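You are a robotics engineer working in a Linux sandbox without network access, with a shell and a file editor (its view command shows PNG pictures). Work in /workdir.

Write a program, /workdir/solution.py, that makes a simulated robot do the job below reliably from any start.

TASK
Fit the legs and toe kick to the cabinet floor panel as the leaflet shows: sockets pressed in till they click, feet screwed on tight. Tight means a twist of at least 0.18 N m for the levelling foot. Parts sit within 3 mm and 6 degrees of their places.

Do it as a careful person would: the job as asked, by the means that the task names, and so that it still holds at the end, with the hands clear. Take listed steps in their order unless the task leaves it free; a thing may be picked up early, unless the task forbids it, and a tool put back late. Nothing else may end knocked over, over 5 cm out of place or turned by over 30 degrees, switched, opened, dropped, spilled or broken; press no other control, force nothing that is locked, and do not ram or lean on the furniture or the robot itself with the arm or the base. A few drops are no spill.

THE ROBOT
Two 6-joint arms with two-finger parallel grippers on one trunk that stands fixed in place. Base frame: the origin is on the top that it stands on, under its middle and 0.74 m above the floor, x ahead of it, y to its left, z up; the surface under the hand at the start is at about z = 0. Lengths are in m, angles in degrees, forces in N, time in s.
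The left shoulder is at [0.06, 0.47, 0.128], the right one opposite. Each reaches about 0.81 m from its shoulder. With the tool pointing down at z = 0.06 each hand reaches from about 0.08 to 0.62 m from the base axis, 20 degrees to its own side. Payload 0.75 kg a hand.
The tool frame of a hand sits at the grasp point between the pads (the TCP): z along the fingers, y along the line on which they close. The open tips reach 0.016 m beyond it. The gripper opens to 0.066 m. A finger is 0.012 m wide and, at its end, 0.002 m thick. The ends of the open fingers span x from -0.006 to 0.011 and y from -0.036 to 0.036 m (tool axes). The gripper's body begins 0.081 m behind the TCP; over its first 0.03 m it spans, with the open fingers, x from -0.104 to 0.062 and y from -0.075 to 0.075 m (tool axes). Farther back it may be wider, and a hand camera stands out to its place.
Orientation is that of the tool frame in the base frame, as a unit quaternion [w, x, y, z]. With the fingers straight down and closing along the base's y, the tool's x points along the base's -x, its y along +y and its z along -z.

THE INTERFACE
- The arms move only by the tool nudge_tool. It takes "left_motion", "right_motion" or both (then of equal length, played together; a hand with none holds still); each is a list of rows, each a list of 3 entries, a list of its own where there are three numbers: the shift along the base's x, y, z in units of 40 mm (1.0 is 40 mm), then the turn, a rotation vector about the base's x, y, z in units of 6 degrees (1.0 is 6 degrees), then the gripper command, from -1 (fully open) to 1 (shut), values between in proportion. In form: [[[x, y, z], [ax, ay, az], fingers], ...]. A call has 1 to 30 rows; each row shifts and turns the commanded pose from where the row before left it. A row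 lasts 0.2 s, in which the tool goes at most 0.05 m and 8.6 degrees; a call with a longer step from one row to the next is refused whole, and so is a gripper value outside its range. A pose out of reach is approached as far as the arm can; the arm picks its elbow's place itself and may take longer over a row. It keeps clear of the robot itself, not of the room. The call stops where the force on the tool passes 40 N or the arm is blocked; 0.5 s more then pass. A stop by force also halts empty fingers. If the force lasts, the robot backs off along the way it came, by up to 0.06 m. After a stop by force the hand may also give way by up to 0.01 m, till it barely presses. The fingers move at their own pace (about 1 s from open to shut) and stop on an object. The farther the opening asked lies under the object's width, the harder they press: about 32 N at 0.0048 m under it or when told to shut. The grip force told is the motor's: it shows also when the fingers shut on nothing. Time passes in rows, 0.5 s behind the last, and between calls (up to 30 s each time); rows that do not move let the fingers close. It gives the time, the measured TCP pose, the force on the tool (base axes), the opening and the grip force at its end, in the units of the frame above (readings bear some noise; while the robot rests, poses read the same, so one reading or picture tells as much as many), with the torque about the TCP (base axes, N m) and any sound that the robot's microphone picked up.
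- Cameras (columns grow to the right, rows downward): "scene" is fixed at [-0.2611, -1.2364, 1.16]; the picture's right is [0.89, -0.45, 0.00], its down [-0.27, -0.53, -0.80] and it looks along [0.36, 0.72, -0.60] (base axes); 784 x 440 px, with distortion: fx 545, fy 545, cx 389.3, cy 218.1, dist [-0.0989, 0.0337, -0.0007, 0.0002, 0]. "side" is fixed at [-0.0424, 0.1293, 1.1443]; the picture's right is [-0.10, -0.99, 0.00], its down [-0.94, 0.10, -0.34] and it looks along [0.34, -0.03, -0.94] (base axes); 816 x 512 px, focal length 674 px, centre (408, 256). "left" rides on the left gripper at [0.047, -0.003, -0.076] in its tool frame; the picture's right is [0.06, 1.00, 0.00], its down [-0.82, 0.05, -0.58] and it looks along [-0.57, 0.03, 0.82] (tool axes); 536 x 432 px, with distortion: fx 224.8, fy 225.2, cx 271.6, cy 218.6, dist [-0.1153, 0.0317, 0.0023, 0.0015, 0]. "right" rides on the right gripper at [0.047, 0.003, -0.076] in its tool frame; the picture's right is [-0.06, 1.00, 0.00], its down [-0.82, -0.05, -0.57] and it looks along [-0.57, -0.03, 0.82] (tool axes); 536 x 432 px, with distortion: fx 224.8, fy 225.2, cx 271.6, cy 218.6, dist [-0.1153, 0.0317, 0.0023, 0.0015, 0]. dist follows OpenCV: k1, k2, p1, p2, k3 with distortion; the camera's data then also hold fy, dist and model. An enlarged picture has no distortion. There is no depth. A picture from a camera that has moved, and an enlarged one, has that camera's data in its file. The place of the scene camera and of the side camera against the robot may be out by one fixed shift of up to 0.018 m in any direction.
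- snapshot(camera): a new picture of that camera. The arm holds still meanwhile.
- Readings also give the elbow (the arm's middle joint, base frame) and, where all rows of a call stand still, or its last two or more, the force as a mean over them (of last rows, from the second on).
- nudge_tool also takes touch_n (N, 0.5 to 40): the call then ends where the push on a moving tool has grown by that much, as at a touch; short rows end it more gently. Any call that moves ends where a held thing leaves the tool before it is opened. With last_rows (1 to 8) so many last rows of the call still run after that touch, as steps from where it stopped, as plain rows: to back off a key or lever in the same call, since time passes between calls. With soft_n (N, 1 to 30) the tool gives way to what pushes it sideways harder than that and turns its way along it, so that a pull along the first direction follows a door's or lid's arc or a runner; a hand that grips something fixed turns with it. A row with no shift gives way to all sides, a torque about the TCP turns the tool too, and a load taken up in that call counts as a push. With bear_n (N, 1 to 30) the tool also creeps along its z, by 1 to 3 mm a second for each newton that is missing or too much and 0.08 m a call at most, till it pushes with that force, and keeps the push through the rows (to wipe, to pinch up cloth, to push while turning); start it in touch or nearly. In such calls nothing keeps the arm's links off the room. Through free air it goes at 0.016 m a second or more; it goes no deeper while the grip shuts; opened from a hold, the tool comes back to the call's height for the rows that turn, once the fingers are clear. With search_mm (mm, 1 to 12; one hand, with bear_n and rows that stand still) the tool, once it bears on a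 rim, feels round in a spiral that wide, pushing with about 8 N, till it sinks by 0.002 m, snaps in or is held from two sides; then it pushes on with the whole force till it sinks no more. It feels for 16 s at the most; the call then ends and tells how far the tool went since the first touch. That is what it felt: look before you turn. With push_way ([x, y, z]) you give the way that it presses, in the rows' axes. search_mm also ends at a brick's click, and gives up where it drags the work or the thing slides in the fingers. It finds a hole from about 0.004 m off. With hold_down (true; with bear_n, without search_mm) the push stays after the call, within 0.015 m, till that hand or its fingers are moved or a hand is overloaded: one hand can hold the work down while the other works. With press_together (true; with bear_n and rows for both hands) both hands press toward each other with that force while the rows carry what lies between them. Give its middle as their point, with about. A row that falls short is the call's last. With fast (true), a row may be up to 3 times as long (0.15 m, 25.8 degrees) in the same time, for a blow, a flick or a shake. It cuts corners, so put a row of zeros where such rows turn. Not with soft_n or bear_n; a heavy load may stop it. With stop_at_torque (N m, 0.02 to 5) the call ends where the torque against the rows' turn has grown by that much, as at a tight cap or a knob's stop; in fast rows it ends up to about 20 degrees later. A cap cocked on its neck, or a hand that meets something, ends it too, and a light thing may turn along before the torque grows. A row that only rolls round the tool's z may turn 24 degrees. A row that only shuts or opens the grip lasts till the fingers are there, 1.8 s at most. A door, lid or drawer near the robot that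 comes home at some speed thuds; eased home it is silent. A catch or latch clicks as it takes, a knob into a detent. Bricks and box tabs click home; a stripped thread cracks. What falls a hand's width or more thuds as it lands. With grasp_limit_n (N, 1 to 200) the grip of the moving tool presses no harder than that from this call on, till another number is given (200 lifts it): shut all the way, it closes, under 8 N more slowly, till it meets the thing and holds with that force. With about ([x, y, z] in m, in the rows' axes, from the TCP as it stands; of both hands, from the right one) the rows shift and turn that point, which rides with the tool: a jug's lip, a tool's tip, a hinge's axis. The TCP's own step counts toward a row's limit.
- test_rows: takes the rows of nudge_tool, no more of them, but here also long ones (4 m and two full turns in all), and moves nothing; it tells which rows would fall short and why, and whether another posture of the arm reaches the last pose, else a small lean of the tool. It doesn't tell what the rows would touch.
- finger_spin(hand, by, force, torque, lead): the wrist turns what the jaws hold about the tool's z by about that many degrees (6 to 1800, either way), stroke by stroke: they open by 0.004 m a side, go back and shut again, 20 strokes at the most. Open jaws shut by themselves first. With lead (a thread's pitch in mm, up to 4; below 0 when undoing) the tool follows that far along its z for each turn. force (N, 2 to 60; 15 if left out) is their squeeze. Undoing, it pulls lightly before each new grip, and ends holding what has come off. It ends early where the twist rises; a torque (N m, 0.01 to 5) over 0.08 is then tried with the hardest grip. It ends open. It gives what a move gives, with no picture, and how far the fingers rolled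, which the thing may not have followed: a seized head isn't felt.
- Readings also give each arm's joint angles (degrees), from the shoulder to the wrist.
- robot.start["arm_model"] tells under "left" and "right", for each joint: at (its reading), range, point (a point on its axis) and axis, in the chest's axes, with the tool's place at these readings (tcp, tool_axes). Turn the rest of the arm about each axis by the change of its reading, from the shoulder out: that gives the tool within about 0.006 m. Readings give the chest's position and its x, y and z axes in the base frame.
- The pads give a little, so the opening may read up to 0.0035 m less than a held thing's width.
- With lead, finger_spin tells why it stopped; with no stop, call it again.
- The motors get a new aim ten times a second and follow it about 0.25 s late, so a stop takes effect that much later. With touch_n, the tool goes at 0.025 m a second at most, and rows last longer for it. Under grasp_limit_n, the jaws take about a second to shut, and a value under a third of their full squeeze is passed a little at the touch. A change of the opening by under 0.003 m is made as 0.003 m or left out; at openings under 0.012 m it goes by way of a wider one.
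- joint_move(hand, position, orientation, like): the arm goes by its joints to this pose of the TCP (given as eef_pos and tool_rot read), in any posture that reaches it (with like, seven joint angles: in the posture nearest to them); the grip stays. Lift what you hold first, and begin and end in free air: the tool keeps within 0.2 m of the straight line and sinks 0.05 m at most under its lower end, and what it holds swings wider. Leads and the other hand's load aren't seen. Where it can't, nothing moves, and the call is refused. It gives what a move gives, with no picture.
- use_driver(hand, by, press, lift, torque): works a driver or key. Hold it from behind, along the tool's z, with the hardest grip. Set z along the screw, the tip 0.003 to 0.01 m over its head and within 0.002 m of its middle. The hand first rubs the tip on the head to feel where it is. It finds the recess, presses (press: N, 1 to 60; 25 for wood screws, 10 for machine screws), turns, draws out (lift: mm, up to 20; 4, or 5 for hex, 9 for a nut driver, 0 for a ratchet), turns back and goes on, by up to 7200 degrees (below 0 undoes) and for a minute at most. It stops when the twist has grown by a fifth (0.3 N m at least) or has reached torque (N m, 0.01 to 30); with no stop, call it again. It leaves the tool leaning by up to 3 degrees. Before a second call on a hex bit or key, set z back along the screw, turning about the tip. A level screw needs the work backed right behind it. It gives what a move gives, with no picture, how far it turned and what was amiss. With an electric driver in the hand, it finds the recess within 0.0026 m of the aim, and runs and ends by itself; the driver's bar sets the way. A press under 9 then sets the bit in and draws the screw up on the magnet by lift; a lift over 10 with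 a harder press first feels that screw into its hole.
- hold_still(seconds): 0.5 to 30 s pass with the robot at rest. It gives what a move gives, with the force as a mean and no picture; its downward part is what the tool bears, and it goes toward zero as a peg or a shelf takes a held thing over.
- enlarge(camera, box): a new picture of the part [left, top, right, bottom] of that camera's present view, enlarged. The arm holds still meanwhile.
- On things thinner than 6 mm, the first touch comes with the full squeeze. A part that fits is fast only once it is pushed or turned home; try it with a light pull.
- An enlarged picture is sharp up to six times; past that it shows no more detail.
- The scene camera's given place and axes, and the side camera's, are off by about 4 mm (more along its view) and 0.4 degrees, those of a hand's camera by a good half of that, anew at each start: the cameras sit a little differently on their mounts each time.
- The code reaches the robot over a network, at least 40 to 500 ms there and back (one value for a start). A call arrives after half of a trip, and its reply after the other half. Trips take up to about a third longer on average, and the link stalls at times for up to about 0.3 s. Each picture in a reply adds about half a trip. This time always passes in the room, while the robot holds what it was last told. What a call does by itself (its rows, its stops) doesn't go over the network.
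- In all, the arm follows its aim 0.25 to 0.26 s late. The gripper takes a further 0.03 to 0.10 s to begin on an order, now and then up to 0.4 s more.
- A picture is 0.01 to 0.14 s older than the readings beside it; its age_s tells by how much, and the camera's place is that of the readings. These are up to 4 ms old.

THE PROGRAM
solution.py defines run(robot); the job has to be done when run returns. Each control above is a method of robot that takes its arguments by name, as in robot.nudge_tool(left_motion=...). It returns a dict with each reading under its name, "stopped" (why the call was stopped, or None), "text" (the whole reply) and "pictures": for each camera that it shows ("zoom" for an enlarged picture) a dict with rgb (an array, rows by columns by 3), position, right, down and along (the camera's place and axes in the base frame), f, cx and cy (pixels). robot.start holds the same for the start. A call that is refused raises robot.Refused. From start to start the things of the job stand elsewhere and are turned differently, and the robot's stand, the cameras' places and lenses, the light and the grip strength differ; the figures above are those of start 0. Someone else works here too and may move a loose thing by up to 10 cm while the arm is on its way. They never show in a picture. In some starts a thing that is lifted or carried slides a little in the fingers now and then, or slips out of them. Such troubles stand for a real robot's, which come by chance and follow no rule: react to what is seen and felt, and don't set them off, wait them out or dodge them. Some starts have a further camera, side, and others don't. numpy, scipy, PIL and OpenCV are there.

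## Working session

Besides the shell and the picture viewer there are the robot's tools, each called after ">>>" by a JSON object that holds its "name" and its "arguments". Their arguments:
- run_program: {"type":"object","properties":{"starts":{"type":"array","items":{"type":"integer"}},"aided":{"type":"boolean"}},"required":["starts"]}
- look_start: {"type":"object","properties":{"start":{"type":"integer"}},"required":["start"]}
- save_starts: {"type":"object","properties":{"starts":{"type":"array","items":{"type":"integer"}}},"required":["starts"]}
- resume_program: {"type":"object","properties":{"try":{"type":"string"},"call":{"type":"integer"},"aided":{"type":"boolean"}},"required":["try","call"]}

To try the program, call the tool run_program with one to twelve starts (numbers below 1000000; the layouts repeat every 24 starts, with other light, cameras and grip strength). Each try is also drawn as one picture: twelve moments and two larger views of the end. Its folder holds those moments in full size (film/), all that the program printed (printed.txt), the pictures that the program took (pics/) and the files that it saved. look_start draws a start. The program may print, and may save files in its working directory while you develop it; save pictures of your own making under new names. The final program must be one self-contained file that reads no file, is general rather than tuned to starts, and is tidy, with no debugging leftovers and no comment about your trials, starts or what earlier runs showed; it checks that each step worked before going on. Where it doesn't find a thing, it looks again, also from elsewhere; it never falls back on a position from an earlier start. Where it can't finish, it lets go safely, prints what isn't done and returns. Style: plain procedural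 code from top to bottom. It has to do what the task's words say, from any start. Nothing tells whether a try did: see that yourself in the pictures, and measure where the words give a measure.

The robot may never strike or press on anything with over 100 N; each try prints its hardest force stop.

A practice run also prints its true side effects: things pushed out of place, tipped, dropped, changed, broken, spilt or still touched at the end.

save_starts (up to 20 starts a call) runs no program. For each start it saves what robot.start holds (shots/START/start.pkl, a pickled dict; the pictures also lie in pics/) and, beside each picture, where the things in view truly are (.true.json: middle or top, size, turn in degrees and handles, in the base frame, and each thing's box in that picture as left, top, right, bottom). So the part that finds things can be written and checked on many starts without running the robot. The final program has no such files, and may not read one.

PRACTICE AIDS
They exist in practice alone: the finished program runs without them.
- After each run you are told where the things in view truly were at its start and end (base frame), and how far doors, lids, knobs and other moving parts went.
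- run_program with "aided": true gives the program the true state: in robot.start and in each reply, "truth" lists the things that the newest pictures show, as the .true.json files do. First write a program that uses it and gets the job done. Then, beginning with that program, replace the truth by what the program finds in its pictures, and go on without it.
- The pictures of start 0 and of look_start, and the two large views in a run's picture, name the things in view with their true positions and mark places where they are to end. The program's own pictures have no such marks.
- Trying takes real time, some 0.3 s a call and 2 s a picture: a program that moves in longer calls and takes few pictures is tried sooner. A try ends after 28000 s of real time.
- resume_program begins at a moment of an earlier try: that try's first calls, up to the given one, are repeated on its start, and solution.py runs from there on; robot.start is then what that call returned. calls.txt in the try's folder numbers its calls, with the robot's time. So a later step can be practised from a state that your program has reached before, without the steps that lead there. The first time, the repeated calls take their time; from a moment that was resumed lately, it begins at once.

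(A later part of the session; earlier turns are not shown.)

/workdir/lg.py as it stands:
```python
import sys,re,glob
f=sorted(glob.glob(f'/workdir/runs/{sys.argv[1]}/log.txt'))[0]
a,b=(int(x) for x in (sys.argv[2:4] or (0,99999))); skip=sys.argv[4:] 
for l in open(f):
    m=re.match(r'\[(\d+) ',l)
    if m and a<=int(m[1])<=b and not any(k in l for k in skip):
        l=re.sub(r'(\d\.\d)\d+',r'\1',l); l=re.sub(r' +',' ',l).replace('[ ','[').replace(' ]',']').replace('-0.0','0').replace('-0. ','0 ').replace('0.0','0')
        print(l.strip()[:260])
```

```bash
cd /workdir && python lg.py 041_start142 470 545 | cut -c1-240
```

```text
[471 1019] panel True 1.0 0.7 [0.1 -0.4 0.6 0 0 0]
[473 1022] load clip 0.8 [-0.3 1.3 0.4 -0.1 -0.1 0.4] 0.8
[474 1022] panel False 0.9 0.7 [0.3 0 -0.3 0 0. 0]
[475 1024] settle [0.7 0.1 -1.7] [-0.3 0.1 0] [0.2 0.5 0.3 0 0 0.2]
[475 1024] checkpoint over
[477 1027] in far [-0.5 -0.3 66.7 0.1 0 0.1] [-0.1 -0.2 2.7] [0 0.3 0.5 -0.3 0 0.2] 6.0
[478 1029] in far [-0.1 -0.1 61.6 0.1 0 0] [0.7 0.9 3.5] [0 0.3 0.6 -0.3 -0.1 0.3] 6.0
[479 1030] in far [0 -0.8 55.6 0 0 -0.] [0.4 1.2 3.6] [0 0.3 0.6 -0.3 -0.2 0.2] 6.0
[480 1032] in far [-0.6 -1.6 49.1 -0.1 0 -0.1] [1.1 1.1 3.6] [0 0.4 0.3 -0.2 0.1 0.1] 6.0
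[481 1034] in near [0 -0.8 44.7 -0.2 0 -0.1] [-0.7 -1.1 2.7] [0 0.3 0.3 -0.1 0. 0] 3.0
[482 1035] in near [-0.8 -0.5 41.5 -0.4 0.5 -0.2] [-2.9 -3.1 1.5] [0 0.3 0.3 -0.3 -0.2 -0.1] 3.0
[483 1036] in held [-0.5 0 34.8 0.1 0.1 -0.2] [1.9 3.2 2.9] [0.1 0.1 0.4 -0.2 0 0] 6.0
[484 1038] in held [-0.6 -0.1 31.4 0.2 0 -0.2] [1.8 2.3 3.0] [0.2 0.4 0.4 -0.2 -0.1 -0.1] 6.0
[485 1040] in held [-1.6 -1.4 26.6 -0.2 0.3 -0.2] [1.1 1.7 3.6] [0.3 0.6 0.4 -0.1 -0.1 0] 6.0
[486 1041] in held [-1.2 -1.1 20.5 -0.2 0.3 -0.2] [0.9 1.0 3.6] [0.4 0.2 0.9 -0.1 -0.4 0] 6.0
[487 1043] in held [-1.4 -1.3 14.6 0 0.1 -0.1] [1.8 2.3 3.8] [0.4 0.3 0.9 -0.1 0 -0.1] 6.0
[488 1044] in held [-1.3 -1.2 9.7 0.2 0 -0.1] [2.6 2.8 4.5] [0.4 0.5 0.8 0 0 0] 6.0
[489 1046] in held [-1.2 -1.0 3.6 0.1 0 -0.1] [0.9 -0.4 3.0] [0.5 0.5 0.7 -0.1 0.3 -0.1] 6.0
[490 1047] in held [-1.0 -0.8 0.3 0 0 -0.1] [1.7 1.8 9.3] [0.5 0.6 1.1 0 -0.5 -0.1] 6.0
[491 1049] in held [-0.8 -1.2 -0.1 0 -0.2 0] [3.5 4.0 13.4] [0.4 1.2 1.2 0.2 0 -0.1] 6.0
[492 1050] inserted clip True True -0.2 misses 0 force 10
[495 1054] left clip 0.8 [0.2 0.4 -0.2 0.2 -0.6 0.2] 0.8
[496 1054] panel True 0.9 0.6 [0 -0.3 -0.1 0 0 0]
[496 1054] seated clip 0 True [-0.3 -0.1 0 0 0 0.1] None
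[496 1054] checkpoint loop
[496 1054] checkpoint loop
[496 1054] plan board 2.9 2.9 left 0 0 [0.3 0.4 0] [0.2 0 0]
[499 1065] across 0.9 [-23.2 -0.2 2.4 0 0.3 179.8] [0.9 0.7 0.7 0.9 0.9 0.6 0.7 0.7 0.7]
[499 1065] checkpoint loop
[499 1065] plan board 2.4 2.4 left 0 0 [0.3 0.4 0] [0.2 0 0]
[501 1068] across 0.9 [-22.8 0.3 0.7 0 0 -179.8] [0.9 0.9 1. 1. 1.0 0.9 0.9 0.9 1.0]
[501 1068] checkpoint loop
[501 1068] plan board 2.9 2.9 left 0 0 [0.3 0.4 0] [0.2 0 0]
[503 1072] across 1.1 [-24.5 -0.7 3.2 0 -0.1 179.9] [1.1 1.0 0.8 0.9 0.9 1.0 1.0 1. 1.]
[503 1072] checkpoint loop
[503 1072] plan board 2.4 2.4 left 0 0 [0.3 0.4 0] [0.2 0 0]
[505 1075] across 1.0 [-25.7 0 1.3 -0.1 0 0] [1.0 0.9 0.9 1.0 1.0 1.0 1.0 1.0 1.0]
[507 1081] seen board 0.5 [-1.3 1.7 -1.7 0 0 0] 0.5
[508 1083] settle [-0.9 -0.3 2.3] [0.1 -0.2 0] [-0.1 0.5 0.3 0 0 0]
[509 1085] settle [0.3 -0.6 -1.4] [0 0.3 0] [0.3 -0.1 0.2 0 0 0.2]
[510 1086] gap 15.6 [-0.9 0.1 1.4 0 -0.2 0]
[512 1092] panel True 0.9 0.7 [-1.1 0.1 1.0 0 0 0]
[514 1096] load board 0.6 [-2. -0.1 -6.9 -0.2 1.8 0] 0.4
[515 1096] panel False 1.2 0.9 [0.8 0 -0.5 0 0 0]
[516 1098] settle [1.2 -0.7 2.6] [-0.4 -0.3 0.1] [0.2 -0.5 0.3 0 0 0.2]
[517 1100] settle [0 -0.3 2.1] [-0.2 0 0] [0.2 -0.5 0.3 0 0 0.2]
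[518 1102] settle [0.1 0.7 -1.1] [0.2 0 -0.5] [0.2 -0.3 -0.3 0 0 -0.2]
[518 1102] checkpoint over
[520 1105] in far [-0.5 0.2 18.5 -0.2 0 0] [1.7 -4.7 0.6] [0 0.7 0.3 0 -0.1 -0.1] 6.0
[521 1106] in far [-0.4 0.1 16.6 -0.3 -0.1 0] [1.3 -3.9 0] [0 0.9 0.2 -0.1 0 -0.1] 3.0
[522 1108] in far [-0.4 0.2 14.2 -0.4 -0.1 -0.] [0.7 -3.1 0.4] [0 1.1 0.1 -0.1 0.1 -0.1] 3.0
[523 1109] in near [0 0.7 13.2 -0.2 -0.2 0] [0.7 -1.2 0.8] [0 1.4 0.1 0 0 -0.1] 3.0
[524 1111] in near [0 1.1 10 -0.2 -0.2 0] [0.8 -1.5 1.5] [0 1.5 -0.2 0 0.3 0] 3.0
[525 1112] in near [0.2 0 6.7 -0.2 -0.2 -0.1] [0.6 -1.0 0.8] [0 1.6 -0.3 0 0.4 0] 3.0
[526 1114] in held [1.1 -1.8 0.6 -0.1 -0.2 -0.1] [0.7 -1. 1.1] [0 1.4 -0.1 0.1 0.2 0] 6.0
[527 1115] in held [1.3 -2.4 -1.7 -0.2 -0.1 0] [-0.4 0.4 6.3] [-0.1 1.8 0 0 -0.2 0] 6.0
[528 1117] in held [1.3 -2.4 -1.7 -0.2 -0.1 0] [-1.1 2.4 9.8] [-0.1 2.5 0 0 0.1 0] 6.0
[529 1119] inserted board True True -1.7 misses 0 force 7
[533 1127] across 1.1 [1.7 -2.8 1.1 1.1 -0.9 -179.7] [1.0 1.0 1.0 1.0 1.1 1.0 1.0 1.0 1.1]
[533 1127] checkpoint loop
[533 1127] no plan board
[533 1127] lost board [0.2 0 0]
[533 1127] look again at [0.2 0 0.]
[540 1148] found [('board', np.float64(1.3), [0.2, 0, 0]), ('board', np.float64(1.3), [0.2, 0, 0]), ('board', np.float64(1.1), [0.2, 0, 0]), ('board', np.float64(0.1), [0.1, 0, 0])] missing []
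[540 1148] checkpoint loop
[540 1148] checkpoint loop
[540 1148] checkpoint loop
[540 1148] checkpoint loop
[540 1148] checkpoint loop
[540 1148] checkpoint loop
[540 1148] checkpoint loop
[540 1148] checkpoint loop
```

```bash
cd /workdir && cat src/80_handle.py
```

```text
# ---------------------------------------------------------------- taking and letting go

def clear_of(thing, tool):
    """The pose of the tool, raised till its fingers are above the part."""
    top = corners_of(thing["kind"], thing["pose"])[:, 2].max()
    return raised(tool, top + 22 * MM - apply(tool, FINGERTIP * UP)[2])


def view_of(robot, world, arm, thing):
    """An enlarged view of a part, with the parts round it marked as hiding it."""
    view = look(robot, arm, corners_of(thing["kind"], thing["pose"]))
    return view | {"blockers": view["blockers"] + blockers_near(world, thing["pose"], thing)}


def gripping(arm, thing):
    """Whether the fingers hold the part where they took it."""
    return abs(arm["gap"] + MM - thing["grasp"]["width"]) < 3 * MM


def holding(arm):
    """Whether the fingers still hold the part at all; it may have slid to where it is narrower."""
    return arm["gap"] > 3 * MM


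def locate(robot, world, arm, thing, spread):
    """Measure where a part stands under the hand. Tells whether it is there; if not, it has to be found anew."""
    kind, guess = thing["kind"], levelled(thing["pose"])
    others = [guess @ pose(shift, turn * DEG) for turn in OTHER_TURNS.get(kind, (0,)) for shift in SHIFTS]
    frame = fit_close(view_of(robot, world, arm, thing), kind, guess, spread, others, STANDING)
    if frame is None:
        forget(world, thing)
        return False
    thing["pose"] = levelled(frame)
    return True


def locate_board(robot, world, arm, board, spread):
    """Like locate, but from the board's side: a view along it hardly tells where its ends are."""
    guess = board["pose"] = levelled(board["pose"])
    tools = [facing(arm, apply(guess, 60 * MM * UP), 0, short, 0.26, roll)
             for short in (0.08, 0.16) for roll in range(-105, 106, 15)]
    for tool in sorted(safe_among(world, arm, tools), key=lambda tool: -abs(tool[:3, 1] @ guess[:3, 0]))[:2]:
        travel(robot, world, arm, tool, rest=3)
        view = view_of(robot, world, arm, board)
        fits = [examine([view], "board", guess @ pose([shift * MM, 0, 0]), spread) for shift in range(-24, 25, 6)]
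        frame, quality = max(fits, key=lambda result: result[1] + 0.4 * (eyes_seen(view, result[0]) > 2))
        log('  across', round(quality, 2), difference(inv(guess) @ frame, pose()) / U6, np.array([q for _, q in fits]), truth_near(frame, 'board') or '')  #dbg
        save(view, [(SHAPES["board"], frame)], 'across')  #dbg
        if quality > 0.8:
            board["pose"] = levelled(frame @ pose(46 * MM * UP), frame[2, 3])
            return True
    forget(world, board)
    return False


def note_snag(world, arm, thing):
    """Note that the part's grasp has failed, and that it may have been pushed."""
    world["snags"].append((arm["name"], thing["pose"] @ thing["grasp"]["tool"]))
    forget(world, thing)


def approach(robot, world, arm, thing, grasp):
    """Look at a part from above and bring the open fingers down round it. Tells whether they are there."""
    def as_planned():
        return abs(yaw_of(inv(planned) @ thing["pose"])) < 50 * DEG

    planned, arm["opening"] = thing["pose"], grasp["opening"]
    thing.update(arm=arm, grasp=grasp)
    if thing["kind"] == "board" and not (locate_board(robot, world, arm, thing, STANDING) and as_planned()):
        return False
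    if travel(robot, world, arm, drawn_in(arm, clear_of(thing, thing["pose"] @ grasp["tool"]))):
        if not (locate(robot, world, arm, thing, STANDING) and as_planned()):
            return False
        goal = thing["pose"] @ grasp["tool"]
        above = drawn_in(arm, clear_of(thing, goal))
        offset = difference(above, tool_of(arm))
        if norm(offset[:2]) > 4 * MM or norm(offset[3:]) > 5 * DEG:
            go_straight(robot, arm, above)
        if go_straight(robot, arm, goal) and settle(robot, arm, goal, FINGERTIP * UP, 1.2 * MM):
            return True
    note_snag(world, arm, thing)
    return False


def take(robot, world, arm, thing, grasp):
    """Grip a part. Tells whether it is in the hand."""
    if not approach(robot, world, arm, thing, grasp):
        return False
    set_fingers(robot, arm, 0)
    log('  gap', round(arm["gap"] / MM, 1), rel(tool_of(arm), thing["pose"] @ grasp["tool"]))  #dbg
    if not gripping(arm, thing):
        set_fingers(robot, arm, grasp["opening"])
        note_snag(world, arm, thing)
        return False
    arm["load"], thing["hold"] = thing, inv(tool_of(arm)) @ thing["pose"]
    return True


def check_load(robot, world, arm):
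    """Measure how the part sits in the hand, where it may have slid. Tells whether it was found there."""
    thing = arm["load"]
    thing["pose"] = tool_of(arm) @ thing["hold"]
    view, tool = view_of(robot, world, arm, thing), tool_of(arm)
    slides = [pose(shift) for shift in SHIFTS] + [pose(depth * MM * UP) for depth in (-7, 7, 14, 21)]
    slides += [turned(pose(), [0, turn * DEG, 0], FINGERTIP * UP) for turn in (12, -12, 25, -25)]
    others = [tool @ slide @ thing["hold"] for slide in slides]
    frame = fit_close(view, thing["kind"], tool @ thing["hold"], HELD, others, SLID)
    if frame is None or not holding(arm):
        return False
    thing["pose"], thing["hold"] = frame, inv(tool) @ frame
    return True


def inspect(robot, world, arm, thing):
    """Look where a part has stayed, and whether that is at a site. Tells whether it was seen."""
    if not (locate_board if thing["kind"] == "board" else locate)(robot, world, arm, thing, RELEASED):
        return False
    thing["site"] = None
    if site_of(world, thing, 20 * MM) is not None:
        track_panel(robot, world, arm)
        thing["site"] = site_of(world, thing)
    thing["done"] &= thing["site"] is not None
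    return True


def withdraw(robot, world, arm, thing):
    """Open the fingers, rise and inspect the part."""
    arm["load"] = None
    set_fingers(robot, arm, thing["grasp"]["opening"])
    go_straight(robot, arm, drawn_in(arm, clear_of(thing, tool_of(arm))), rest=2)
    return inspect(robot, world, arm, thing)


def let_go(robot, world, arm):
    thing = arm["load"]
    thing["pose"] = tool_of(arm) @ thing["hold"]
    return withdraw(robot, world, arm, thing)


def come_near(robot, world, arm, place, height):
    """Bring the held part roughly to this height over a place and measure there how it sits in the hand."""
    goal = drawn_in(arm, raised(place, height) @ inv(arm["load"]["hold"]))
    return go_straight(robot, arm, goal, rest=2) and check_load(robot, world, arm)


def hover(robot, arm, place, height):
    """Bring the held part exactly to this height over a place."""
    thing = arm["load"]
    goal = raised(place, height) @ inv(thing["hold"])
    return (in_reach(arm, goal) and go_straight(robot, arm, goal)
            and settle(robot, arm, goal, thing["hold"][:3, 3], 2 * MM) and gripping(arm, thing))


def carry_over(robot, world, arm, place):
    """Take the held part to carrying height over a place. Tells whether it is still in the hand there."""
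    thing = arm["load"]
    goal = ascent(arm, place @ inv(thing["hold"]), hand_points(0, thing))[-1]
    return travel(robot, world, arm, goal) and holding(arm)


def put_down(robot, world, arm, place):
    """Stand the held part on a free spot, or note that it has slipped out."""
    thing = arm["load"]
    if holding(arm) and carry_over(robot, world, arm, place) and come_near(robot, world, arm, place, 25 * MM):
        hover(robot, arm, place, 5 * MM)
    if holding(arm):
        go_straight(robot, arm, drawn_in(arm, raised(place, -2 * MM) @ inv(thing["hold"])), rest=2)
        log('  down', rel(tool_of(arm) @ thing["hold"], place))  #dbg
        let_go(robot, world, arm)
    else:
        thing["pose"], arm["load"] = tool_of(arm) @ thing["hold"], None
        set_fingers(robot, arm, WIDEST_GAP)
        forget(world, thing)
        checkpoint(world, 'dropped')  #dbg


def put_aside(robot, world, arm):
    """Stand the held part on the free spot that is easiest to reach with it."""
    thing = arm["load"]
    grasp = thing["grasp"] | {"tool": inv(thing["hold"])}
    spots = [turn for spot in free_spots(world, thing["kind"])[:60] for turn in all_turns(thing["kind"], spot)]
    spots = sorted(spots, key=lambda spot: strain(arm, spot @ grasp["tool"], 30 * MM))[:12] + [thing["origin"]]
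    put_down(robot, world, arm, min(spots, key=lambda spot: strain(arm, spot @ grasp["tool"], 30 * MM)
                                    + crowding(world, arm, thing, grasp, spot)))


# ---------------------------------------------------------------- pushing parts home

LIGHT_TOUCH = 4
FRICTION_READING = 3
FEELING_ROUND = [np.zeros(2)] * 2 + [0.6 * MM * np.sqrt(k) * rotation(2.4 * k * UP)[:2, 0] for k in range(1, 9)]


def step_down(robot, arm, goal, advance, freedom, force, mode):
    """Aim the held part lower by advance, and have it push straight down where it can't follow.

    goal: the tool's pose at the present height. freedom: the share of the advance that the part is expected to follow.
    force: what it pushes with now. In the modes "far" and "near" the wrist steers it over the goal, and when near the
    shoulder alone lowers it, which hardly moves it sideways. In the mode "held" the wrist just bears the push.
    """
    joints, point, lower = joints_of(arm), arm["load"]["hold"][:3, 3], raised(goal, -advance * freedom)
    slopes = levers(arm, joints, point)[:, 2]
    give = -slopes / JOINT_STIFFNESS
    change = inverse(arm, lower) - joints
    if mode == "far":
        change += swung(arm, joints, goal, point)[0] - inverse(arm, goal)
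    elif mode == "near":
        change = swung(arm, joints - np.eye(6)[1] * advance * freedom / slopes[1], lower, point)[0] - joints
    change += give * advance * (1 - freedom) / (give ** 2 @ JOINT_STIFFNESS)
    bearing = (give * max(force, 0) - arm["play"])[3:]
    change[3:] = change[3:] + bearing if mode == "held" else np.clip(change[3:], bearing - DEG, bearing + DEG)
    return urge(robot, arm, change)


def push_of(arm, reply):
    return reply.get(arm["name"] + "_mean force", reply[arm["name"] + "_ft_force"])[2] - FRICTION_READING


def insert(robot, arm, place):
    """Lead the held part down to its place, step by step, and press it home.

    Till it is guided it is only set down and tried, and felt round its place. From there on the hand follows it and
    keeps it upright. Gives whether it has gone in and whether it is home, which a socket is only once it has clicked.
    """
    thing = arm["load"]
    hold, rules, arm["clicked"] = thing["hold"], FITS[thing["kind"]], False
    sinking = np.sign(inverse(arm, raised(tool_of(arm), -5 * MM)) - joints_of(arm))
    ahead = sinking * JOINT_PLAY * [0, 1, thing["kind"] != "socket", 0, 0, 0]
    reply = urge(robot, arm, (ahead - arm["play"]) * [1, 1, 1, 0, 0, 0])
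    freedom, misses, stalls, stuck, home = 1.0, 0, 0, False, False
    for _ in range(70):
        x, y, z = (tool_of(arm) @ hold)[:3, 3]
        height, force = z - place[2, 3], push_of(arm, reply)
        above = height - rules["guided"] * MM
        home = arm["clicked"] if thing["kind"] == "socket" else height < 1.2 * MM and freedom < 0.2
        home |= stalls > 1 and height < rules["slack"] * MM
        if home or misses == len(FEELING_ROUND) or stalls > 1 or height < -4 * MM or not gripping(arm, thing):
            break
        trial = 0 if stuck else LIGHT_TOUCH if misses % 3 else rules["trial"]
        limit = rules["force"] * (1 + 0.3 * stalls) if above < 0 else trial
        mode = "held" if above < 0 or min(force, limit) > LIGHT_TOUCH else "near" if above < 7 * MM else "far"
        spot = (x, y) if mode == "held" else place[:2, 3] + FEELING_ROUND[misses]
        compliance = levers(arm, joints_of(arm), hold[:3, 3])[:, 2] ** 2 @ (1 / JOINT_STIFFNESS)
        stride = 6 * MM if above > 10 * MM and freedom > 0.5 else 3 * MM
        most = max(6 * MM, 5 * compliance) if mode == "held" else stride
        advance = np.clip((limit - force) * compliance * (1 + freedom), -10 * MM if stuck else -3 * MM, most)
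        reply = step_down(robot, arm, pose([*spot, z], matrix=place[:3, :3]) @ inv(hold), advance, freedom, force, mode)
        sunk = z - (tool_of(arm) @ hold)[2, 3]
        freedom = np.clip(sunk / max(advance, MM), 0, 1)
        stuck = sunk < 0.4 * MM and limit > 0 and push_of(arm, reply) > limit - 2
        misses += stuck and above > 0
        stalls += stuck and above < 0 or bool(reply["stopped"])
        log('    in', mode, rel(tool_of(arm) @ hold, place), np.array(reply.get(arm["name"] + "_mean force", 0)), arm["play"] / DEG, round(advance / MM, 1))  #dbg
    urge(robot, arm, -arm["play"])
    log('  inserted', thing["kind"], above < 0, home, round(height / MM, 1), 'misses', misses, 'force', round(force))  #dbg
    return above < 0 and gripping(arm, thing), home or arm["clicked"]


def release(robot, world, arm, home):
    """Let go of a part that has gone in. It is done if it went home and is then seen on its seat."""
    thing = arm["load"]
    if let_go(robot, world, arm) and thing["site"] is not None:
        offset = off_seat(world, thing, thing["site"])
        thing["done"] = home and thing["kind"] != "foot" and offset[2] < 5 * MM
        log('  seated', thing["kind"], thing["site"], thing["done"], offset / U6, truth_near(thing["pose"], 'panel'))  #dbg
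        if thing["done"]:
            thing["pose"] = displaced(thing["pose"], -offset)


def fit_part(robot, world, arm, site, like):
    """Carry the held part to a site and put it in, turned much like this pose; failing that, put it aside."""
    def place():
        return nearest_turn(thing["kind"], seat(world, thing["kind"], site), like)

    thing = arm["load"]
    touch = FITS[thing["kind"]]["touch"] * MM
    for _ in range(3):
        if not (carry_over(robot, world, arm, place()) and gripping(arm, thing) and track_panel(robot, world, arm)
                and come_near(robot, world, arm, place(), touch + 14 * MM)):
            break
        track_panel(robot, world, arm, search=False)
        if not hover(robot, arm, place(), touch + 4 * MM):
            break
        checkpoint(world, 'over')  #dbg
        gone_in, home = insert(robot, arm, place())
        if gone_in:
            release(robot, world, arm, home)
            return
        if not gripping(arm, thing):
            break
    world["snags"].append((arm["name"], place() @ inv(thing["hold"])))
    log('  failed to fit')  #dbg
    put_aside(robot, world, arm)


def press_again(robot, world, thing):
    """Grip a part that is in its site but not home, and press it once more."""
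    cost, *way = plan(world, [thing], [thing["pose"]])
    if cost < np.inf and take(robot, world, way[0], thing, way[2]):
        track_panel(robot, world, way[0], search=False)
        place = nearest_turn(thing["kind"], seat(world, thing["kind"], thing["site"]), thing["pose"])
        release(robot, world, way[0], insert(robot, way[0], place)[1])


def true_up(robot, world, thing):
    """Look whether a fitted part stands near the end of its play, and if so bring it back to the middle.

    Tells whether it was seen in its place and left alone.
    """
    arm, grasp = thing["arm"], thing["grasp"]
    if thing["kind"] == "board" and not (inspect(robot, world, arm, thing) and thing["done"]):
        return False
    travel(robot, world, arm, drawn_in(arm, clear_of(thing, thing["pose"] @ grasp["tool"])), rest=3)
    track_panel(robot, world, arm)
    if not locate(robot, world, arm, thing, RELEASED):
        return False
    log('centre', thing["kind"], thing["site"], off_seat(world, thing, thing["site"]) / U6, truth_near(thing["pose"], thing["kind"]), truth_near(thing["pose"], 'socket'))  #dbg
    if norm(off_seat(world, thing, thing["site"])[:2]) < 2 * MM:
        return True
    if take(robot, world, arm, thing, grasp):
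        if check_load(robot, world, arm):
            track_panel(robot, world, arm, search=False)
            log('  held', off_seat(world, thing, thing["site"]) / U6)  #dbg
            settle(robot, arm, centred(world, thing, thing["site"]) @ inv(thing["hold"]), FINGERTIP * UP, 0.7 * MM)
        let_go(robot, world, arm)
    return False


# ---------------------------------------------------------------- screwing the feet on

SNUG_TWIST = 0.3
TIGHT_TWIST = 0.65


def twist_of(arm, reply):
    """The torque with which the wrist's last joint turns clockwise; its friction adds some 0.15 N m."""
    return -tool_of(arm)[:3, 2] @ reply[arm["name"] + "_ft_torque"]


def stroke(robot, arm, path):
    """Turn the gripped foot along these joint angles, slowly once snug. Gives the steps made and if it is tight."""
    made, slow = 0, 0
    while made < len(path) - 1:
        if slow:
            goal = joints_of(arm) + (path[made + 1] - path[made]) / 4
            reply = move(robot, arm, [goal], rest=2)
        else:
            reply = move(robot, arm, path[made + 1:], rest=2, stop_at_torque=0.25)
        before, made = made, max(made, int(np.argmin(norm(np.array(path) - joints_of(arm), axis=1))))
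        twist = twist_of(arm, reply)
        log('    turn', made, round(twist, 2), slow, np.array(reply[arm["name"] + "_ft_force"]), rel(tool_of(arm), forward(arm, path[made])))  #dbg
        if twist > TIGHT_TWIST:
            return made, True
        slow = 2 if reply["stopped"] or twist > SNUG_TWIST else max(slow - 1, 0)
        if not slow and not reply["stopped"] and before == made == len(path) - 2:
            break
    return made, False


def screw_tight(robot, world, foot):
    """Screw a foot that sits on its stud down, stroke by stroke. It is done once it is tight and seen to be down."""
    way = plan_strokes(world, foot)
    if way is None:
        return
    arm, grasp, turns = way
    log('strokes', arm["name"], round(tilt_of(grasp["tool"]) / DEG), len(turns) * 8)  #dbg
    pace, at = (3, 0) if tilt_of(grasp["tool"]) < DEG else (1, len(turns) // 2)
    foot["pose"] = pose(foot["pose"][:3, 3], turns[at])
    if not approach(robot, world, arm, foot, grasp):
        return
    x, y, height = foot["pose"][:3, 3]
    lowest = seat(world, "foot", foot["site"])[2, 3] - THREAD_LENGTH
    turns_made, tight = 0.0, False
    while not tight and turns_made < 2 * np.pi * (THREAD_LENGTH / THREAD_PITCH + 1.5):
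        level = [pose([x, y, height], turn) @ grasp["tool"] for turn in turns]
        if at:
            move(robot, arm, [inverse(arm, tool) for tool in level[:at:pace][::-1]], pace, rest=2)
            settle(robot, arm, level[0], FINGERTIP * UP, 1.2 * MM)
        set_fingers(robot, arm, 0)
        log('  regrip', round(arm["gap"] / MM, 1), round(turns_made / DEG), rel(tool_of(arm), level[0]))  #dbg
        if not gripping(arm, foot):
            break
        leads = THREAD_PITCH * (turns[0] - turns) / (2 * np.pi)
        helix = [inverse(arm, raised(tool, -lead - 1.5 * MM)) for tool, lead in zip(level, leads)]
        at, tight = stroke(robot, arm, helix)
        turns_made += max(turns[0] - turns[at], 20 * DEG)
        height = max(height - leads[at], lowest)
        set_fingers(robot, arm, WIDEST_GAP)
    foot["pose"] = pose([x, y, height], turns[at])
    if withdraw(robot, world, arm, foot) and foot["site"] is not None:
        foot["done"] = tight and off_seat(world, foot, foot["site"])[2] < 3.5 * MM - THREAD_LENGTH
        log('  screwed', tight, round(turns_made / DEG), round((foot["pose"][2, 3] - lowest) / MM, 1), foot["done"], truth_near(foot["pose"], 'panel'))  #dbg
```

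```bash
cd /workdir && cat src/90_main.py src/70_plan.py
```

```text
# ---------------------------------------------------------------- the job

def bring(robot, world, loose):
    """Take one of these loose parts to a free site, or to a spot from which it gets there more easily."""
    kind = loose[0]["kind"]
    sites = free_sites(world, kind)
    places = [place for site in sites for place in all_turns(kind, seat(world, kind, site))]
    care = 3 if kind == "socket" else 1
    direct = plan(world, loose, places, care)
    relay = plan_relay(world, loose, places, care) if direct[0] > RELAY_COST + 0.5 else direct
    if min(direct[0], relay[0]) == np.inf:
        log('no plan', kind)  #dbg
        forget(world, loose[0])
        return
    _, arm, thing, grasp, place = relay if relay[0] < direct[0] else direct
    log('plan', kind, round(direct[0], 1), round(relay[0], 1), arm["name"], round(tilt_of(grasp["tool"]) / DEG), grasp["cost"], thing["pose"][:3, 3], place[:3, 3])  #dbg
    if take(robot, world, arm, thing, grasp):
        thing["origin"] = thing["pose"]
        if relay[0] < direct[0]:
            put_down(robot, world, arm, place)
        else:
            fit_part(robot, world, arm, min(sites, key=lambda site: spacing(seat(world, kind, site), place)), place)


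def carry_out(robot, world, kind):
    """Do one step of the leaflet: fit all parts of this kind. Tells whether they are all done."""
    world["begun"].add(kind)
    for _ in range(8 + 5 * PARTS[kind]):
        while missing(world) and (world["hints"] or world["sweeps"] < (3 if kind in missing(world) else 1)):
            look_again(robot, world)
        checkpoint(world, 'loop')  #dbg
        undone = [thing for thing in of_kind(world, kind) if not thing["done"]]
        begun = [thing for thing in undone if thing["site"] is not None]
        if not undone:
            break
        if not begun:
            bring(robot, world, undone)
        elif kind == "foot":
            screw_tight(robot, world, begun[0])
        else:
            press_again(robot, world, begun[0])
    return count_done(world, kind) == PARTS[kind]


def count_done(world, kind):
    return sum(thing["done"] for thing in of_kind(world, kind))


def finish(robot, world):
    """Do the steps in their order. Screwing may leave a leg leaning or the board aside, so these are then trued up."""
    for checks_left in (3, 2, 1, 0):
        if not all(carry_out(robot, world, kind) for kind in PARTS) or not checks_left:
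            break
        if all([true_up(robot, world, thing) for thing in of_kind(world, "foot") + of_kind(world, "board")]):
            break


def assemble(robot, world):
    if not survey(robot, world):
        print("The panel was not found.")
        return
    finish(robot, world)


def clear_away(robot, world):
    """Stand down whatever is still held and take both hands out of the way."""
    for arm in world["arms"]:
        if arm["load"] is not None:
            put_aside(robot, world, arm)
        set_fingers(robot, arm, WIDEST_GAP)
        park(robot, world, arm)


def run(robot):
    world = make_world(robot.start)
    for stage in (assemble, clear_away):
        try:
            stage(robot, world)
        except robot.Refused as refusal:
            print("The robot refused a call:", refusal)
    for kind, total in PARTS.items():
        if count_done(world, kind) < total:
            print(f"Not done: {total - count_done(world, kind)} of {total} of the part '{kind}'.")


# ---------------------------------------------------------------- planning

CARRYING_HEIGHT = 0.165
FINGERTIP = 13 * MM
RELAY_COST = 3.0
LEANS = (0, 8, -8, 16, -16, 24, -24, 32, -32)


def grasps(kind, ways=1):
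    """The grasps of a part: the tool's pose in its frame, from above and leaning about the line on which the fingers
    close, with the part's width, the opening to come with and a cost for all but the first way to grip it."""
    def tool(spot, heading, lean):
        return tool_down((spot + 5 * abs(np.sin(lean)) * UP) * MM, heading) @ pitch(lean) @ pose(-FINGERTIP * UP)

    return [dict(tool=tool(spot, heading * DEG, lean * DEG), width=width * MM, opening=opening * MM, cost=5 * way)
            for way, (spot, width, opening, headings) in enumerate(GRIPS[kind][:ways])
            for heading in headings for lean in LEANS]


def way_in(kind):
    """From how far above its seat a part is led straight down."""
    return (FITS[kind]["touch"] + 14) * MM


@cache
def bare_hand(opening):
    return shape(fingers(opening) + HAND_BODY, step=12)["samples"][:, :3]


def hand_points(opening, load=None):
    """Points on the hand and on what it holds, in the tool's frame."""
    points = [bare_hand(opening)]
    if load is not None:
        points.append(apply(load["hold"], SHAPES[load["kind"]]["samples"][::5, :3]))
    return np.concatenate(points)


def room(points, tools, things):
    """The least distance, up to 30 mm, between these things and the points, carried through these poses of the tool."""
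    swept, least = np.concatenate([apply(tool, points) for tool in tools]), 30 * MM
    for thing in things:
        corners, near = corners_of(thing["kind"], thing["pose"]), swept
        for axis, extent in enumerate(corners.T):
            near = near[(near[:, axis] > extent.min() - least) & (near[:, axis] < extent.max() + least)]
        if len(near):
            least = min(least, distance_to(near, [thing]).min())
    return least


def drawn_in(arm, tool, reach=LONGEST_REACH - 0.1 * MM):
    """The pose, shifted towards the shoulder as far as is needed to have the wrist within this distance of it."""
    offset = wrist_of(tool) - arm["shoulder"]
    share = min(1.0, np.sqrt(max(reach ** 2 - offset[2] ** 2, 0.01)) / norm(offset[:2]))
    return pose([*(offset[:2] * (share - 1)), 0]) @ tool


def ascent(arm, tool, points):
    """Poses from this one up to where the lowest of the points clears everything on the table."""
    rise = max(0.0, CARRYING_HEIGHT - apply(tool, points)[:, 2].min())
    return [drawn_in(arm, raised(tool, height)) for height in np.linspace(0, rise, int(rise / (25 * MM)) + 2)]


def route(world, arm, goal):
    """Joint angles that lead up, across and down to the goal, round the tall things if they are in the way."""
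    points = hand_points(arm["opening"], arm["load"])
    up, down = ascent(arm, tool_of(arm), points), ascent(arm, goal, points)[::-1]
    best = None
    for reach, lift in ((LONGEST_REACH, 0), (0.53, 0), (0.47, 0), (0.56, 0.06), (0.5, 0.06), (0.52, 0.12), (0.41, 0)):
        stops = [up[-1], *(drawn_in(arm, raised(end, lift), reach) for end in (up[-1], down[0])), down[0]]
        across = [inverse(arm, stop) for stop in stops]
        swept = [forward(arm, joints) for a, b in zip(across, across[1:])
                 for joints in np.linspace(a, b, int(np.abs(b - a).max() / (5 * DEG)) + 2)[1:-1]]
        spare = min(room(points, swept + stops[1:3], all_but(world, arm["load"])), 20 * MM)
        if best is None or spare > best[0] + 2 * MM:
            best = spare, across
        if spare == 20 * MM:
            break
    log('  route spare', round(best[0] / MM)) if best[0] < 15 * MM else None  #dbg
    return [inverse(arm, tool) for tool in up[1:-1]] + best[1] + [inverse(arm, tool) for tool in down[1:]]


def strain(arm, tool, height):
    """How awkward it is for the arm to come straight down to this pose from that height; infinite if it can't."""
    if not (in_reach(arm, raised(tool, height)) and in_reach(arm, tool)):
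        return np.inf
    stretch = max(0.0, stretch_of(arm, tool) - 0.55) / 0.05
    return (tilt_of(tool) / (12 * DEG)) ** 2 + 0.5 * stretch + 0.3 * (inverse(arm, tool)[5] / (120 * DEG)) ** 2


def crowding(world, arm, thing, grasp, place):
    """A cost for how near the hand and the part come to other things on the way down to a place, and for earlier
    failures there with much the same grasp."""
    kind, tool = thing["kind"], place @ grasp["tool"]
    hand, loaded = hand_points(grasp["opening"]), hand_points(grasp["width"], thing | {"hold": inv(grasp["tool"])})
    others = [other for other in all_but(world, thing, world["panel"]) if spacing(other["pose"], place) > 15 * MM]
    beside = [] if over_panel(world, place) else [world["panel"]]
    above = [high for high in ascent(arm, tool, loaded) if high[2, 3] > tool[2, 3] + way_in(kind)]
    spare = min(room(hand, [tool, raised(tool, 15 * MM)] + ascent(arm, tool, hand), others + beside),
                room(loaded, above + [raised(tool, way_in(kind))], others))
    offsets = [difference(tool, failed) for name, failed in world["snags"] if name == arm["name"]]
    failures = sum(norm(offset[:3]) < 25 * MM and norm(offset[3:]) < 20 * DEG for offset in offsets)
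    return np.inf if spare < 1 * MM else (max(0.0, 14 * MM - spare) / (6 * MM)) ** 2 + 6 * failures


def plan(world, things, places, care=1, ways=1):
    """The cheapest way to take one of these parts to one of these places: (cost, arm, part, grasp, place).

    care: how many times an awkward posture counts at the place. ways: how many ways to grip the part are open.
    """
    kind, options = things[0]["kind"], []
    for arm in world["arms"]:
        for grasp in grasps(kind, ways):
            ends = [care * strain(arm, place @ grasp["tool"], way_in(kind)) for place in places]
            for thing in things if min(ends) < np.inf else ():
                start = grasp["cost"] + strain(arm, thing["pose"] @ grasp["tool"], 45 * MM)
                options += [(start + end, arm, thing, grasp, place) for end, place in zip(ends, places)]
    best = (np.inf,)
    for cost, arm, thing, grasp, place in sorted(options, key=lambda option: option[0]):
        if cost >= best[0]:
            break
        cost += crowding(world, arm, thing, grasp, thing["pose"])
        if cost < best[0]:
            cost += crowding(world, arm, thing, grasp, place)
        if cost < best[0]:
            best = cost, arm, thing, grasp, place
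    return best


def free_spots(world, kind):
    """Poses at which a part can stand free on the panel or the table, those that both arms reach best first."""
    panel, spots = world["panel"], []
    outline = SHAPES[kind]["samples"][::12, :3] * [1, 1, 0]
    for x in np.arange(0.18, 0.4, 0.025):
        for y in np.arange(-0.15, 0.16, 0.025):
            on_panel = np.all(np.abs(apply(inv(panel["pose"]), [x, y, 0])[:2]) < [0.13, 0.1])
            spots += [pose([x, y, PANEL_TOP * on_panel], yaw_of(panel["pose"]) + turn)
                      for turn in np.arange(0, 359 / TURNS_ALIKE[kind], 45) * DEG]
    points = np.concatenate([apply(raised(spot, 22 * MM if spot[2, 3] else 10 * MM), outline) for spot in spots])
    spare = distance_to(points, [thing for thing in world["things"] if thing is not any_load(world)])
    spare = spare.reshape(len(spots), -1).min(axis=1)
    costs = [max(norm(spot[:2, 3] - arm["shoulder"][:2]) for arm in world["arms"]) for spot in spots]
    return [spots[i] for i in np.argsort(costs - 3 * np.minimum(spare, 22 * MM)) if spare[i] > 12 * MM]


def any_load(world):
    return next((arm["load"] for arm in world["arms"] if arm["load"] is not None), None)


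def plan_relay(world, things, places, care):
    """Like plan, but to a free spot from which the part goes on to one of the places more easily."""
    kind = things[0]["kind"]
    onward = [(plan(world, [{"kind": kind, "pose": spot}], places, care)[0], spot)
              for spot in free_spots(world, kind)[:16]]
    best = (np.inf,)
    for cost, spot in sorted(onward, key=lambda option: option[0]):
        if cost + RELAY_COST >= best[0] - 0.5:
            break
        first, *way = plan(world, things, all_turns(kind, spot), ways=2)
        if first + cost + RELAY_COST < best[0]:
            best = first + cost + RELAY_COST, *way
    return best


def plan_strokes(world, foot):
    """The arm, the grasp and the falling turns of it with which a foot is best screwed on; or None."""
    hand, others = hand_points(WIDEST_GAP), all_but(world, foot)
    turns, centre, best = np.arange(720, 0, -8) * DEG, pose(foot["pose"][:3, 3]), (0, None)
    for arm in world["arms"]:
        for grasp in grasps("foot")[:len(LEANS)]:
            tools = [centre @ pose(yaw=turn) @ grasp["tool"] for turn in turns[:45]]
            usable = [in_reach(arm, tool) and stretch_of(arm, tool) < 0.59 and abs(inverse(arm, tool)[5]) < 160 * DEG
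                      and room(hand, [tool, raised(tool, -THREAD_LENGTH)], others) > 2 * MM for tool in tools] * 2
            for first in range(45):
                count = usable[first:].index(False)
                merit = min(count * 8 * DEG, 300 * DEG) - 2 * tilt_of(grasp["tool"]) + 70 * DEG
                if count > 4 and merit > best[0]:
                    best = merit, (arm, grasp, turns[first:first + count])
    return best[1]
```

```bash
cd /workdir && cat src/30_parts.py src/40_fit.py; ls runs/041_start142 | grep across
```

```text
# ---------------------------------------------------------------- the things of the job

PANEL_TOP = 18 * MM
SITES = [(-125, 12), (125, 12), (-125, -98), (125, -98)]
HOLES = [(x + dx, y + dy) for x, y in SITES for dx in (-16, 16) for dy in (-16, 16)]
EYES = [(-125, -19.3), (125, -19.3)]

SHAPES = {
    "panel": shape([block(340, 280, 0, 18)],
                   [edge for hole in HOLES for edge in rim(circle(8.3, 18, hole, 12))], step=5),
    "socket": shape([solid(rectangle(56, 56, 9.5, 6), rectangle(56, 56, 14.5, 6), rectangle(54, 54, 15.5, 5.4)),
                     cylinder(52.6, 15.5, 35)], rim(rectangle(34, 34, 35))),
    "leg": shape([solid(rectangle(24, 24, 0, 1.2), rectangle(30, 30, 3, 3), rectangle(30, 30, 65, 3),
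                        rectangle(28, 28, 66, 2.4)), solid(circle(25.7, 66), circle(25.7, 86), circle(23, 88))]),
    "clip": shape([block(40, 40, 0, 14), block(14, 24.5, 0, 7.3, centre=(0, 32.25)),
                   solid(circle(7.8, 7.3, (0, 38), 12), circle(7.8, 24, (0, 38), 12), circle(3, 30, (0, 38), 12))],
                  rim(rectangle(31, 31, 14))),
    "foot": shape([solid(circle(53, 25), circle(53, 35), circle(51, 36)), cylinder(35, 0, 25)]),
    "board": shape([block(340, 16, 0, 92)] + [cylinder(17.8, 38, 53, eye, 16) for eye in EYES]
                   + [block(40, 1.5, 35, 54.5, centre=(x, -8.75)) for x, _ in EYES],
                   [edge for eye in EYES for edge in rim(circle(9.5, 53, eye, 12))], step=3),
    "leaflet": shape([solid(rectangle(160, 430, 0, centre=(80, 0)), rectangle(10, 430, 270, centre=(150, 0)))],
                     step=20),
    "pole": shape([cylinder(120, 0, 45, sides=12), cylinder(76, 45, 600, sides=12)], step=20),
    "pedestal": shape([cylinder(210, 0, 25, sides=12), cylinder(185, 25, 110, sides=12),
                       cylinder(145, 110, 300, sides=12)], step=20),
}
PARTS = {"socket": 4, "leg": 4, "clip": 2, "board": 1, "foot": 4}
TURNS_ALIKE = {"socket": 4, "leg": 4, "clip": 1, "board": 1, "foot": 8}

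# The ways to grip each part (mm and degrees): the spot between the fingertips, the width there, the opening to come
# with and the headings that the hand may have. A part is fitted in the first; the second gets it out of a tight corner.
ANY_HEADING = range(0, 360, 45)
GRIPS = {
    "socket": [((0, 0, 22), 52, 66, ANY_HEADING)],
    "leg": [((0, 0, 50), 30, 54, (0, 90, 180, 270)), ((0, 0, 73), 25.7, 44, ANY_HEADING)],
    "clip": [((0, 0, 6), 40, 60, (90, 270)), ((0, 38, 17), 7.8, 28, ANY_HEADING)],
    "board": [((0, 0, 70), 16, 46, (0, 180))],
    "foot": [((0, 0, 27), 52, 66, ANY_HEADING)],
}

# For each part (mm and N): its height over the panel's top when it is pushed home; how far above that it may first
# touch, is guided, and may seem to be when it will go no deeper; how hard it is tried till it is guided and how hard
# it is pressed. A foot is screwed on from there.
FITS = {
    "socket": {"seat": -9, "touch": 9, "guided": 7.7, "slack": 1.2, "trial": 11, "force": 33},
    "leg": {"seat": 6, "touch": 20, "guided": 14, "slack": 2.5, "trial": 9, "force": 25},
    "clip": {"seat": 26, "touch": 68, "guided": 43, "slack": 2.5, "trial": 4, "force": 14},
    "board": {"seat": 0, "touch": 17.5, "guided": 9, "slack": 4, "trial": 4, "force": 14},
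    "foot": {"seat": 81, "touch": 13, "guided": 10, "slack": 2.5, "trial": 4, "force": 8},
}
THREAD_PITCH = 3 * MM
THREAD_LENGTH = 9 * MM

HAND_BODY = [block(54, 152, -104, -73), block(56, 50, -138, -86, centre=(-85, 0)),
             block(26, 26, -100, -72, centre=(52, 0)), block(68, 68, -200, -104)]


def fingers(gap):
    """The two fingers in the tool's frame."""
    inner = gap / MM / 2
    return [solid(rectangle(13, 2, 16, centre=(0, side * (inner + 1))),
                  *(rectangle(60, 22, z, centre=(0, side * (inner + 23))) for z in (-52, -80))) for side in (-1, 1)]


def corners_of(kind, frame):
    return apply(frame, np.concatenate([body["corners"] for body in SHAPES[kind]["solids"]]))


def of_kind(world, kind):
    return [thing for thing in world["things"] if thing["kind"] == kind]


def all_but(world, *spared):
    return [thing for thing in world["things"] if all(thing is not own for own in spared)]


def distance_to(points, things):
    """For each point about how far it is from the nearest of these things; below zero inside one."""
    nearest = np.full(len(points), np.inf)
    for thing in things:
        local = apply(inv(thing["pose"]), points)
        for body in SHAPES[thing["kind"]]["solids"]:
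            nearest = np.minimum(nearest, (local @ body["faces"][:, :3].T + body["faces"][:, 3]).max(axis=1))
    return nearest


def over_panel(world, frame):
    return distance_to([[*frame[:2, 3], PANEL_TOP / 2]], [world["panel"]])[0] < 0


def nearest_turn(kind, frame, like):
    """Of the poses in which a part looks the same, the one that is turned most like another."""
    turn = yaw_of(inv(like) @ frame)
    period = 2 * np.pi / TURNS_ALIKE[kind]
    return frame @ pose(yaw=(0 if kind == "foot" else wrapped(turn, period)) - turn)


def all_turns(kind, frame):
    return [frame @ pose(yaw=turn) for turn in np.linspace(0, 2 * np.pi, TURNS_ALIKE[kind], endpoint=False)]


def seat(world, kind, site):
    """The pose of a part that is pushed home at this site. The first two sites are those of the front legs."""
    x, y = (0, 69.3) if kind == "board" else SITES[site]
    return world["panel"]["pose"] @ pose([x * MM, y * MM, PANEL_TOP + FITS[kind]["seat"] * MM])


def free_sites(world, kind):
    return [site for site in range(PARTS[kind]) if all(thing["site"] != site for thing in of_kind(world, kind))]


def off_seat(world, thing, site):
    """The shift and turn by which a part is off its seat at this site."""
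    return difference(thing["pose"], nearest_turn(thing["kind"], seat(world, thing["kind"], site), thing["pose"]))


def centred(world, thing, site):
    """The part's pose, shifted and turned to its seat at this site, as seen from above."""
    return displaced(thing["pose"], -off_seat(world, thing, site) * [1, 1, 0, 0, 0, 1])


def site_of(world, thing, tolerance=6.5 * MM):
    """The site at which a part has gone in, or None."""
    kind, frame = thing["kind"], thing["pose"]
    for site in range(PARTS[kind]):
        shifts = corners_of(kind, frame) - corners_of(kind, centred(world, thing, site))
        sunk = off_seat(world, thing, site)[2] < FITS[kind]["guided"] * MM
        if sunk and norm(shifts, axis=1).max() < tolerance and tilt_of(frame) < 8 * DEG:
            return site
    return None


# ---------------------------------------------------------------- fitting shapes to pictures

def slopes_of(view):
    """The picture's gradients along its columns and its rows."""
    tone = cv2.GaussianBlur(np.sqrt(view["rgb"].astype(np.float32) / 255), (0, 0), 0.8)
    return [cv2.Sobel(tone, cv2.CV_32F, *axis, scale=1 / 8) for axis in ((1, 0), (0, 1))]


def project(view, points):
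    """Pixels and depths of points of the base frame."""
    local = (points - view["camera"][:3, 3]) @ view["camera"][:3, :3]
    depth = np.maximum(local[..., 2], 1e-3)
    return local[..., :2] / depth[..., None] * view["f"] + view["centre"], depth


def on_plane(view, pixels, z):
    """The points at height z that these pixels show."""
    pixels = np.atleast_2d(pixels)
    rays = np.c_[(pixels - view["centre"]) / view["f"], np.ones(len(pixels))] @ view["camera"][:3, :3].T
    eye = view["camera"][:3, 3]
    return eye + rays * ((z - eye[2]) / np.minimum(rays[:, 2], -1e-3))[:, None]


def inside_picture(view, pixels, border=2):
    height, width = view["rgb"].shape[:2]
    return np.all((pixels >= border) & (pixels <= [width - 1 - border, height - 1 - border]), axis=-1)


def hidden(points, eye, solids, frame, margin):
    """Which points the solids, placed at frame and grown by margin, hide from the eye."""
    points, eye = apply(inv(frame), points), apply(inv(frame), eye)
    result = np.zeros(len(points), bool)
    for body in solids:
        normals = body["faces"][:, :3]
        rate = (points - eye) @ normals.T
        share = (margin - body["faces"][:, 3] - normals @ eye) / np.where(rate == 0, 1e-12, rate)
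        enter = np.where(rate < 0, share, 0).max(axis=1)
        result |= enter < np.minimum(np.where(rate >= 0, share, 1).min(axis=1), 1)
    return result


def visible_edges(view, model, frame, blockers=()):
    """The model's edge samples that the view shows: points and directions in the model's frame."""
    samples, eye = model["samples"], view["camera"][:3, 3]
    towards = apply(inv(frame), eye) - samples[:, :3]
    one, other = (np.sum(samples[:, k:k + 3] * towards, axis=1) > 0 for k in (6, 9))
    samples = samples[(one != other) | (one & (samples[:, 12] > 0))]
    samples = samples[inside_picture(view, project(view, apply(frame, samples[:, :3]))[0])]
    for solids, place, margin in [(model["solids"], frame, -0.2 * MM), *view["blockers"], *blockers]:
        samples = samples[~hidden(apply(frame, samples[:, :3]), eye, solids, place, margin)]
    return samples[:, :6]


def on_outline(view, model, frame, samples):
    """Those samples behind which nothing more of the model lies, unless they are too few."""
    eye = view["camera"][:3, 3]
    beyond = eye + 3 * (apply(frame, samples[:, :3]) - eye)
    outer = ~hidden(beyond, eye, model["solids"], frame, -0.3 * MM)
    return samples[outer] if outer.sum() > 20 else samples


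def edge_offsets(view, samples, frame, reach):
    """For each sample, the likeliest edge across it within reach (m).

    Gives the offsets (pixels), their trust (0 to 1) and how they change with the pose.
    """
    points = apply(frame, samples[:, :3])
    pixels, depth = project(view, points)
    along = project(view, points + samples[:, 3:] @ frame[:3, :3].T * 1e-4)[0] - pixels
    normals = along[:, ::-1] * [1, -1] / np.maximum(norm(along, axis=1), 1e-9)[:, None]
    width = np.clip(reach * view["f"] / depth, 1.5, 40)[:, None]
    steps = np.arange(-np.ceil(width.max()) - 1, np.ceil(width.max()) + 1.1, 0.5)
    grid = (pixels[:, None] + steps[None, :, None] * normals[:, None]).astype(np.float32)
    gx, gy = (cv2.remap(slope, grid, None, cv2.INTER_LINEAR) for slope in view["slopes"])
    nx, ny = normals[:, 0, None, None], normals[:, 1, None, None]
    across, beside = norm(gx * nx + gy * ny, axis=2), norm(gx * ny - gy * nx, axis=2)
    middle = across[:, 1:-1]
    peak = (middle > across[:, :-2]) & (middle >= across[:, 2:]) & (np.abs(steps[1:-1]) <= width)
    strength = np.maximum(middle - 1.5 * beside[:, 1:-1], 0) ** 2
    trust = peak * strength / (strength + (FAINT_EDGE * max(1, reach / (1.5 * MM))) ** 2)
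    best = np.argmax(trust * (1 - 0.6 * (steps[1:-1] / width) ** 2).clip(0), axis=1)
    rows = np.arange(len(samples))
    before, at, after = (across[rows, best + k] for k in range(3))
    offsets = steps[best + 1] + 0.25 * (before - after) / np.minimum(before - 2 * at + after, -1e-9)
    slant = np.sum(normals * (pixels - view["centre"]), axis=1) / view["f"]
    pull = np.c_[normals, -slant] @ view["camera"][:3, :3].T * (view["f"] / depth)[:, None]
    trust = trust[rows, best]
    return np.where(trust > 0, offsets, 0), trust, np.c_[pull, np.cross(points - frame[:3, 3], pull)], width[:, 0]


def fit(views, model, guess, spread, reach, blockers=()):
    """Refine a pose by the edges in the views.

    spread: how far the guess may be out in x, y, z (m) and about them (rad); reach: how far to
    look for edges at first (m). Gives the pose and the share of its edges that were found.
    """
    views = [view | {"slopes": slopes_of(view)} for view in views]
    frame, prior, share = guess, np.diag(1 / np.square(spread)), 0.0
    for round_, span in enumerate(np.geomspace(reach, 0.4 * MM, 9)):
        if round_ % 3 == 0:
            shown = [(view, visible_edges(view, model, frame, blockers)) for view in views]
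            shown = [(view, on_outline(view, model, frame, samples) if span > 3.5 * MM else samples)
                     for view, samples in shown if len(samples) > 8]
        if not shown:
            return guess, 0.0
        offsets, trust, slopes, width = (np.concatenate(column) for column in zip(
            *[edge_offsets(view, samples, frame, span) for view, samples in shown]))
        step, noise = np.zeros(6), np.maximum(width / 2.5, 0.5)
        for _ in range(4):
            weights = trust / (1 + ((offsets - slopes @ step) / noise) ** 2) ** 2 / (3 * noise) ** 2
            information = prior + slopes.T @ (slopes * weights[:, None])
            step = np.linalg.solve(information, slopes.T @ (weights * offsets) + prior @ difference(guess, frame))
        frame = displaced(frame, step)
        share = np.mean(trust * (np.abs(offsets - slopes @ step) < 0.7 * width))
    return frame, share
o499_across.png
o501_across.png
o503_across.png
o505_across.png
o533_across.png
```

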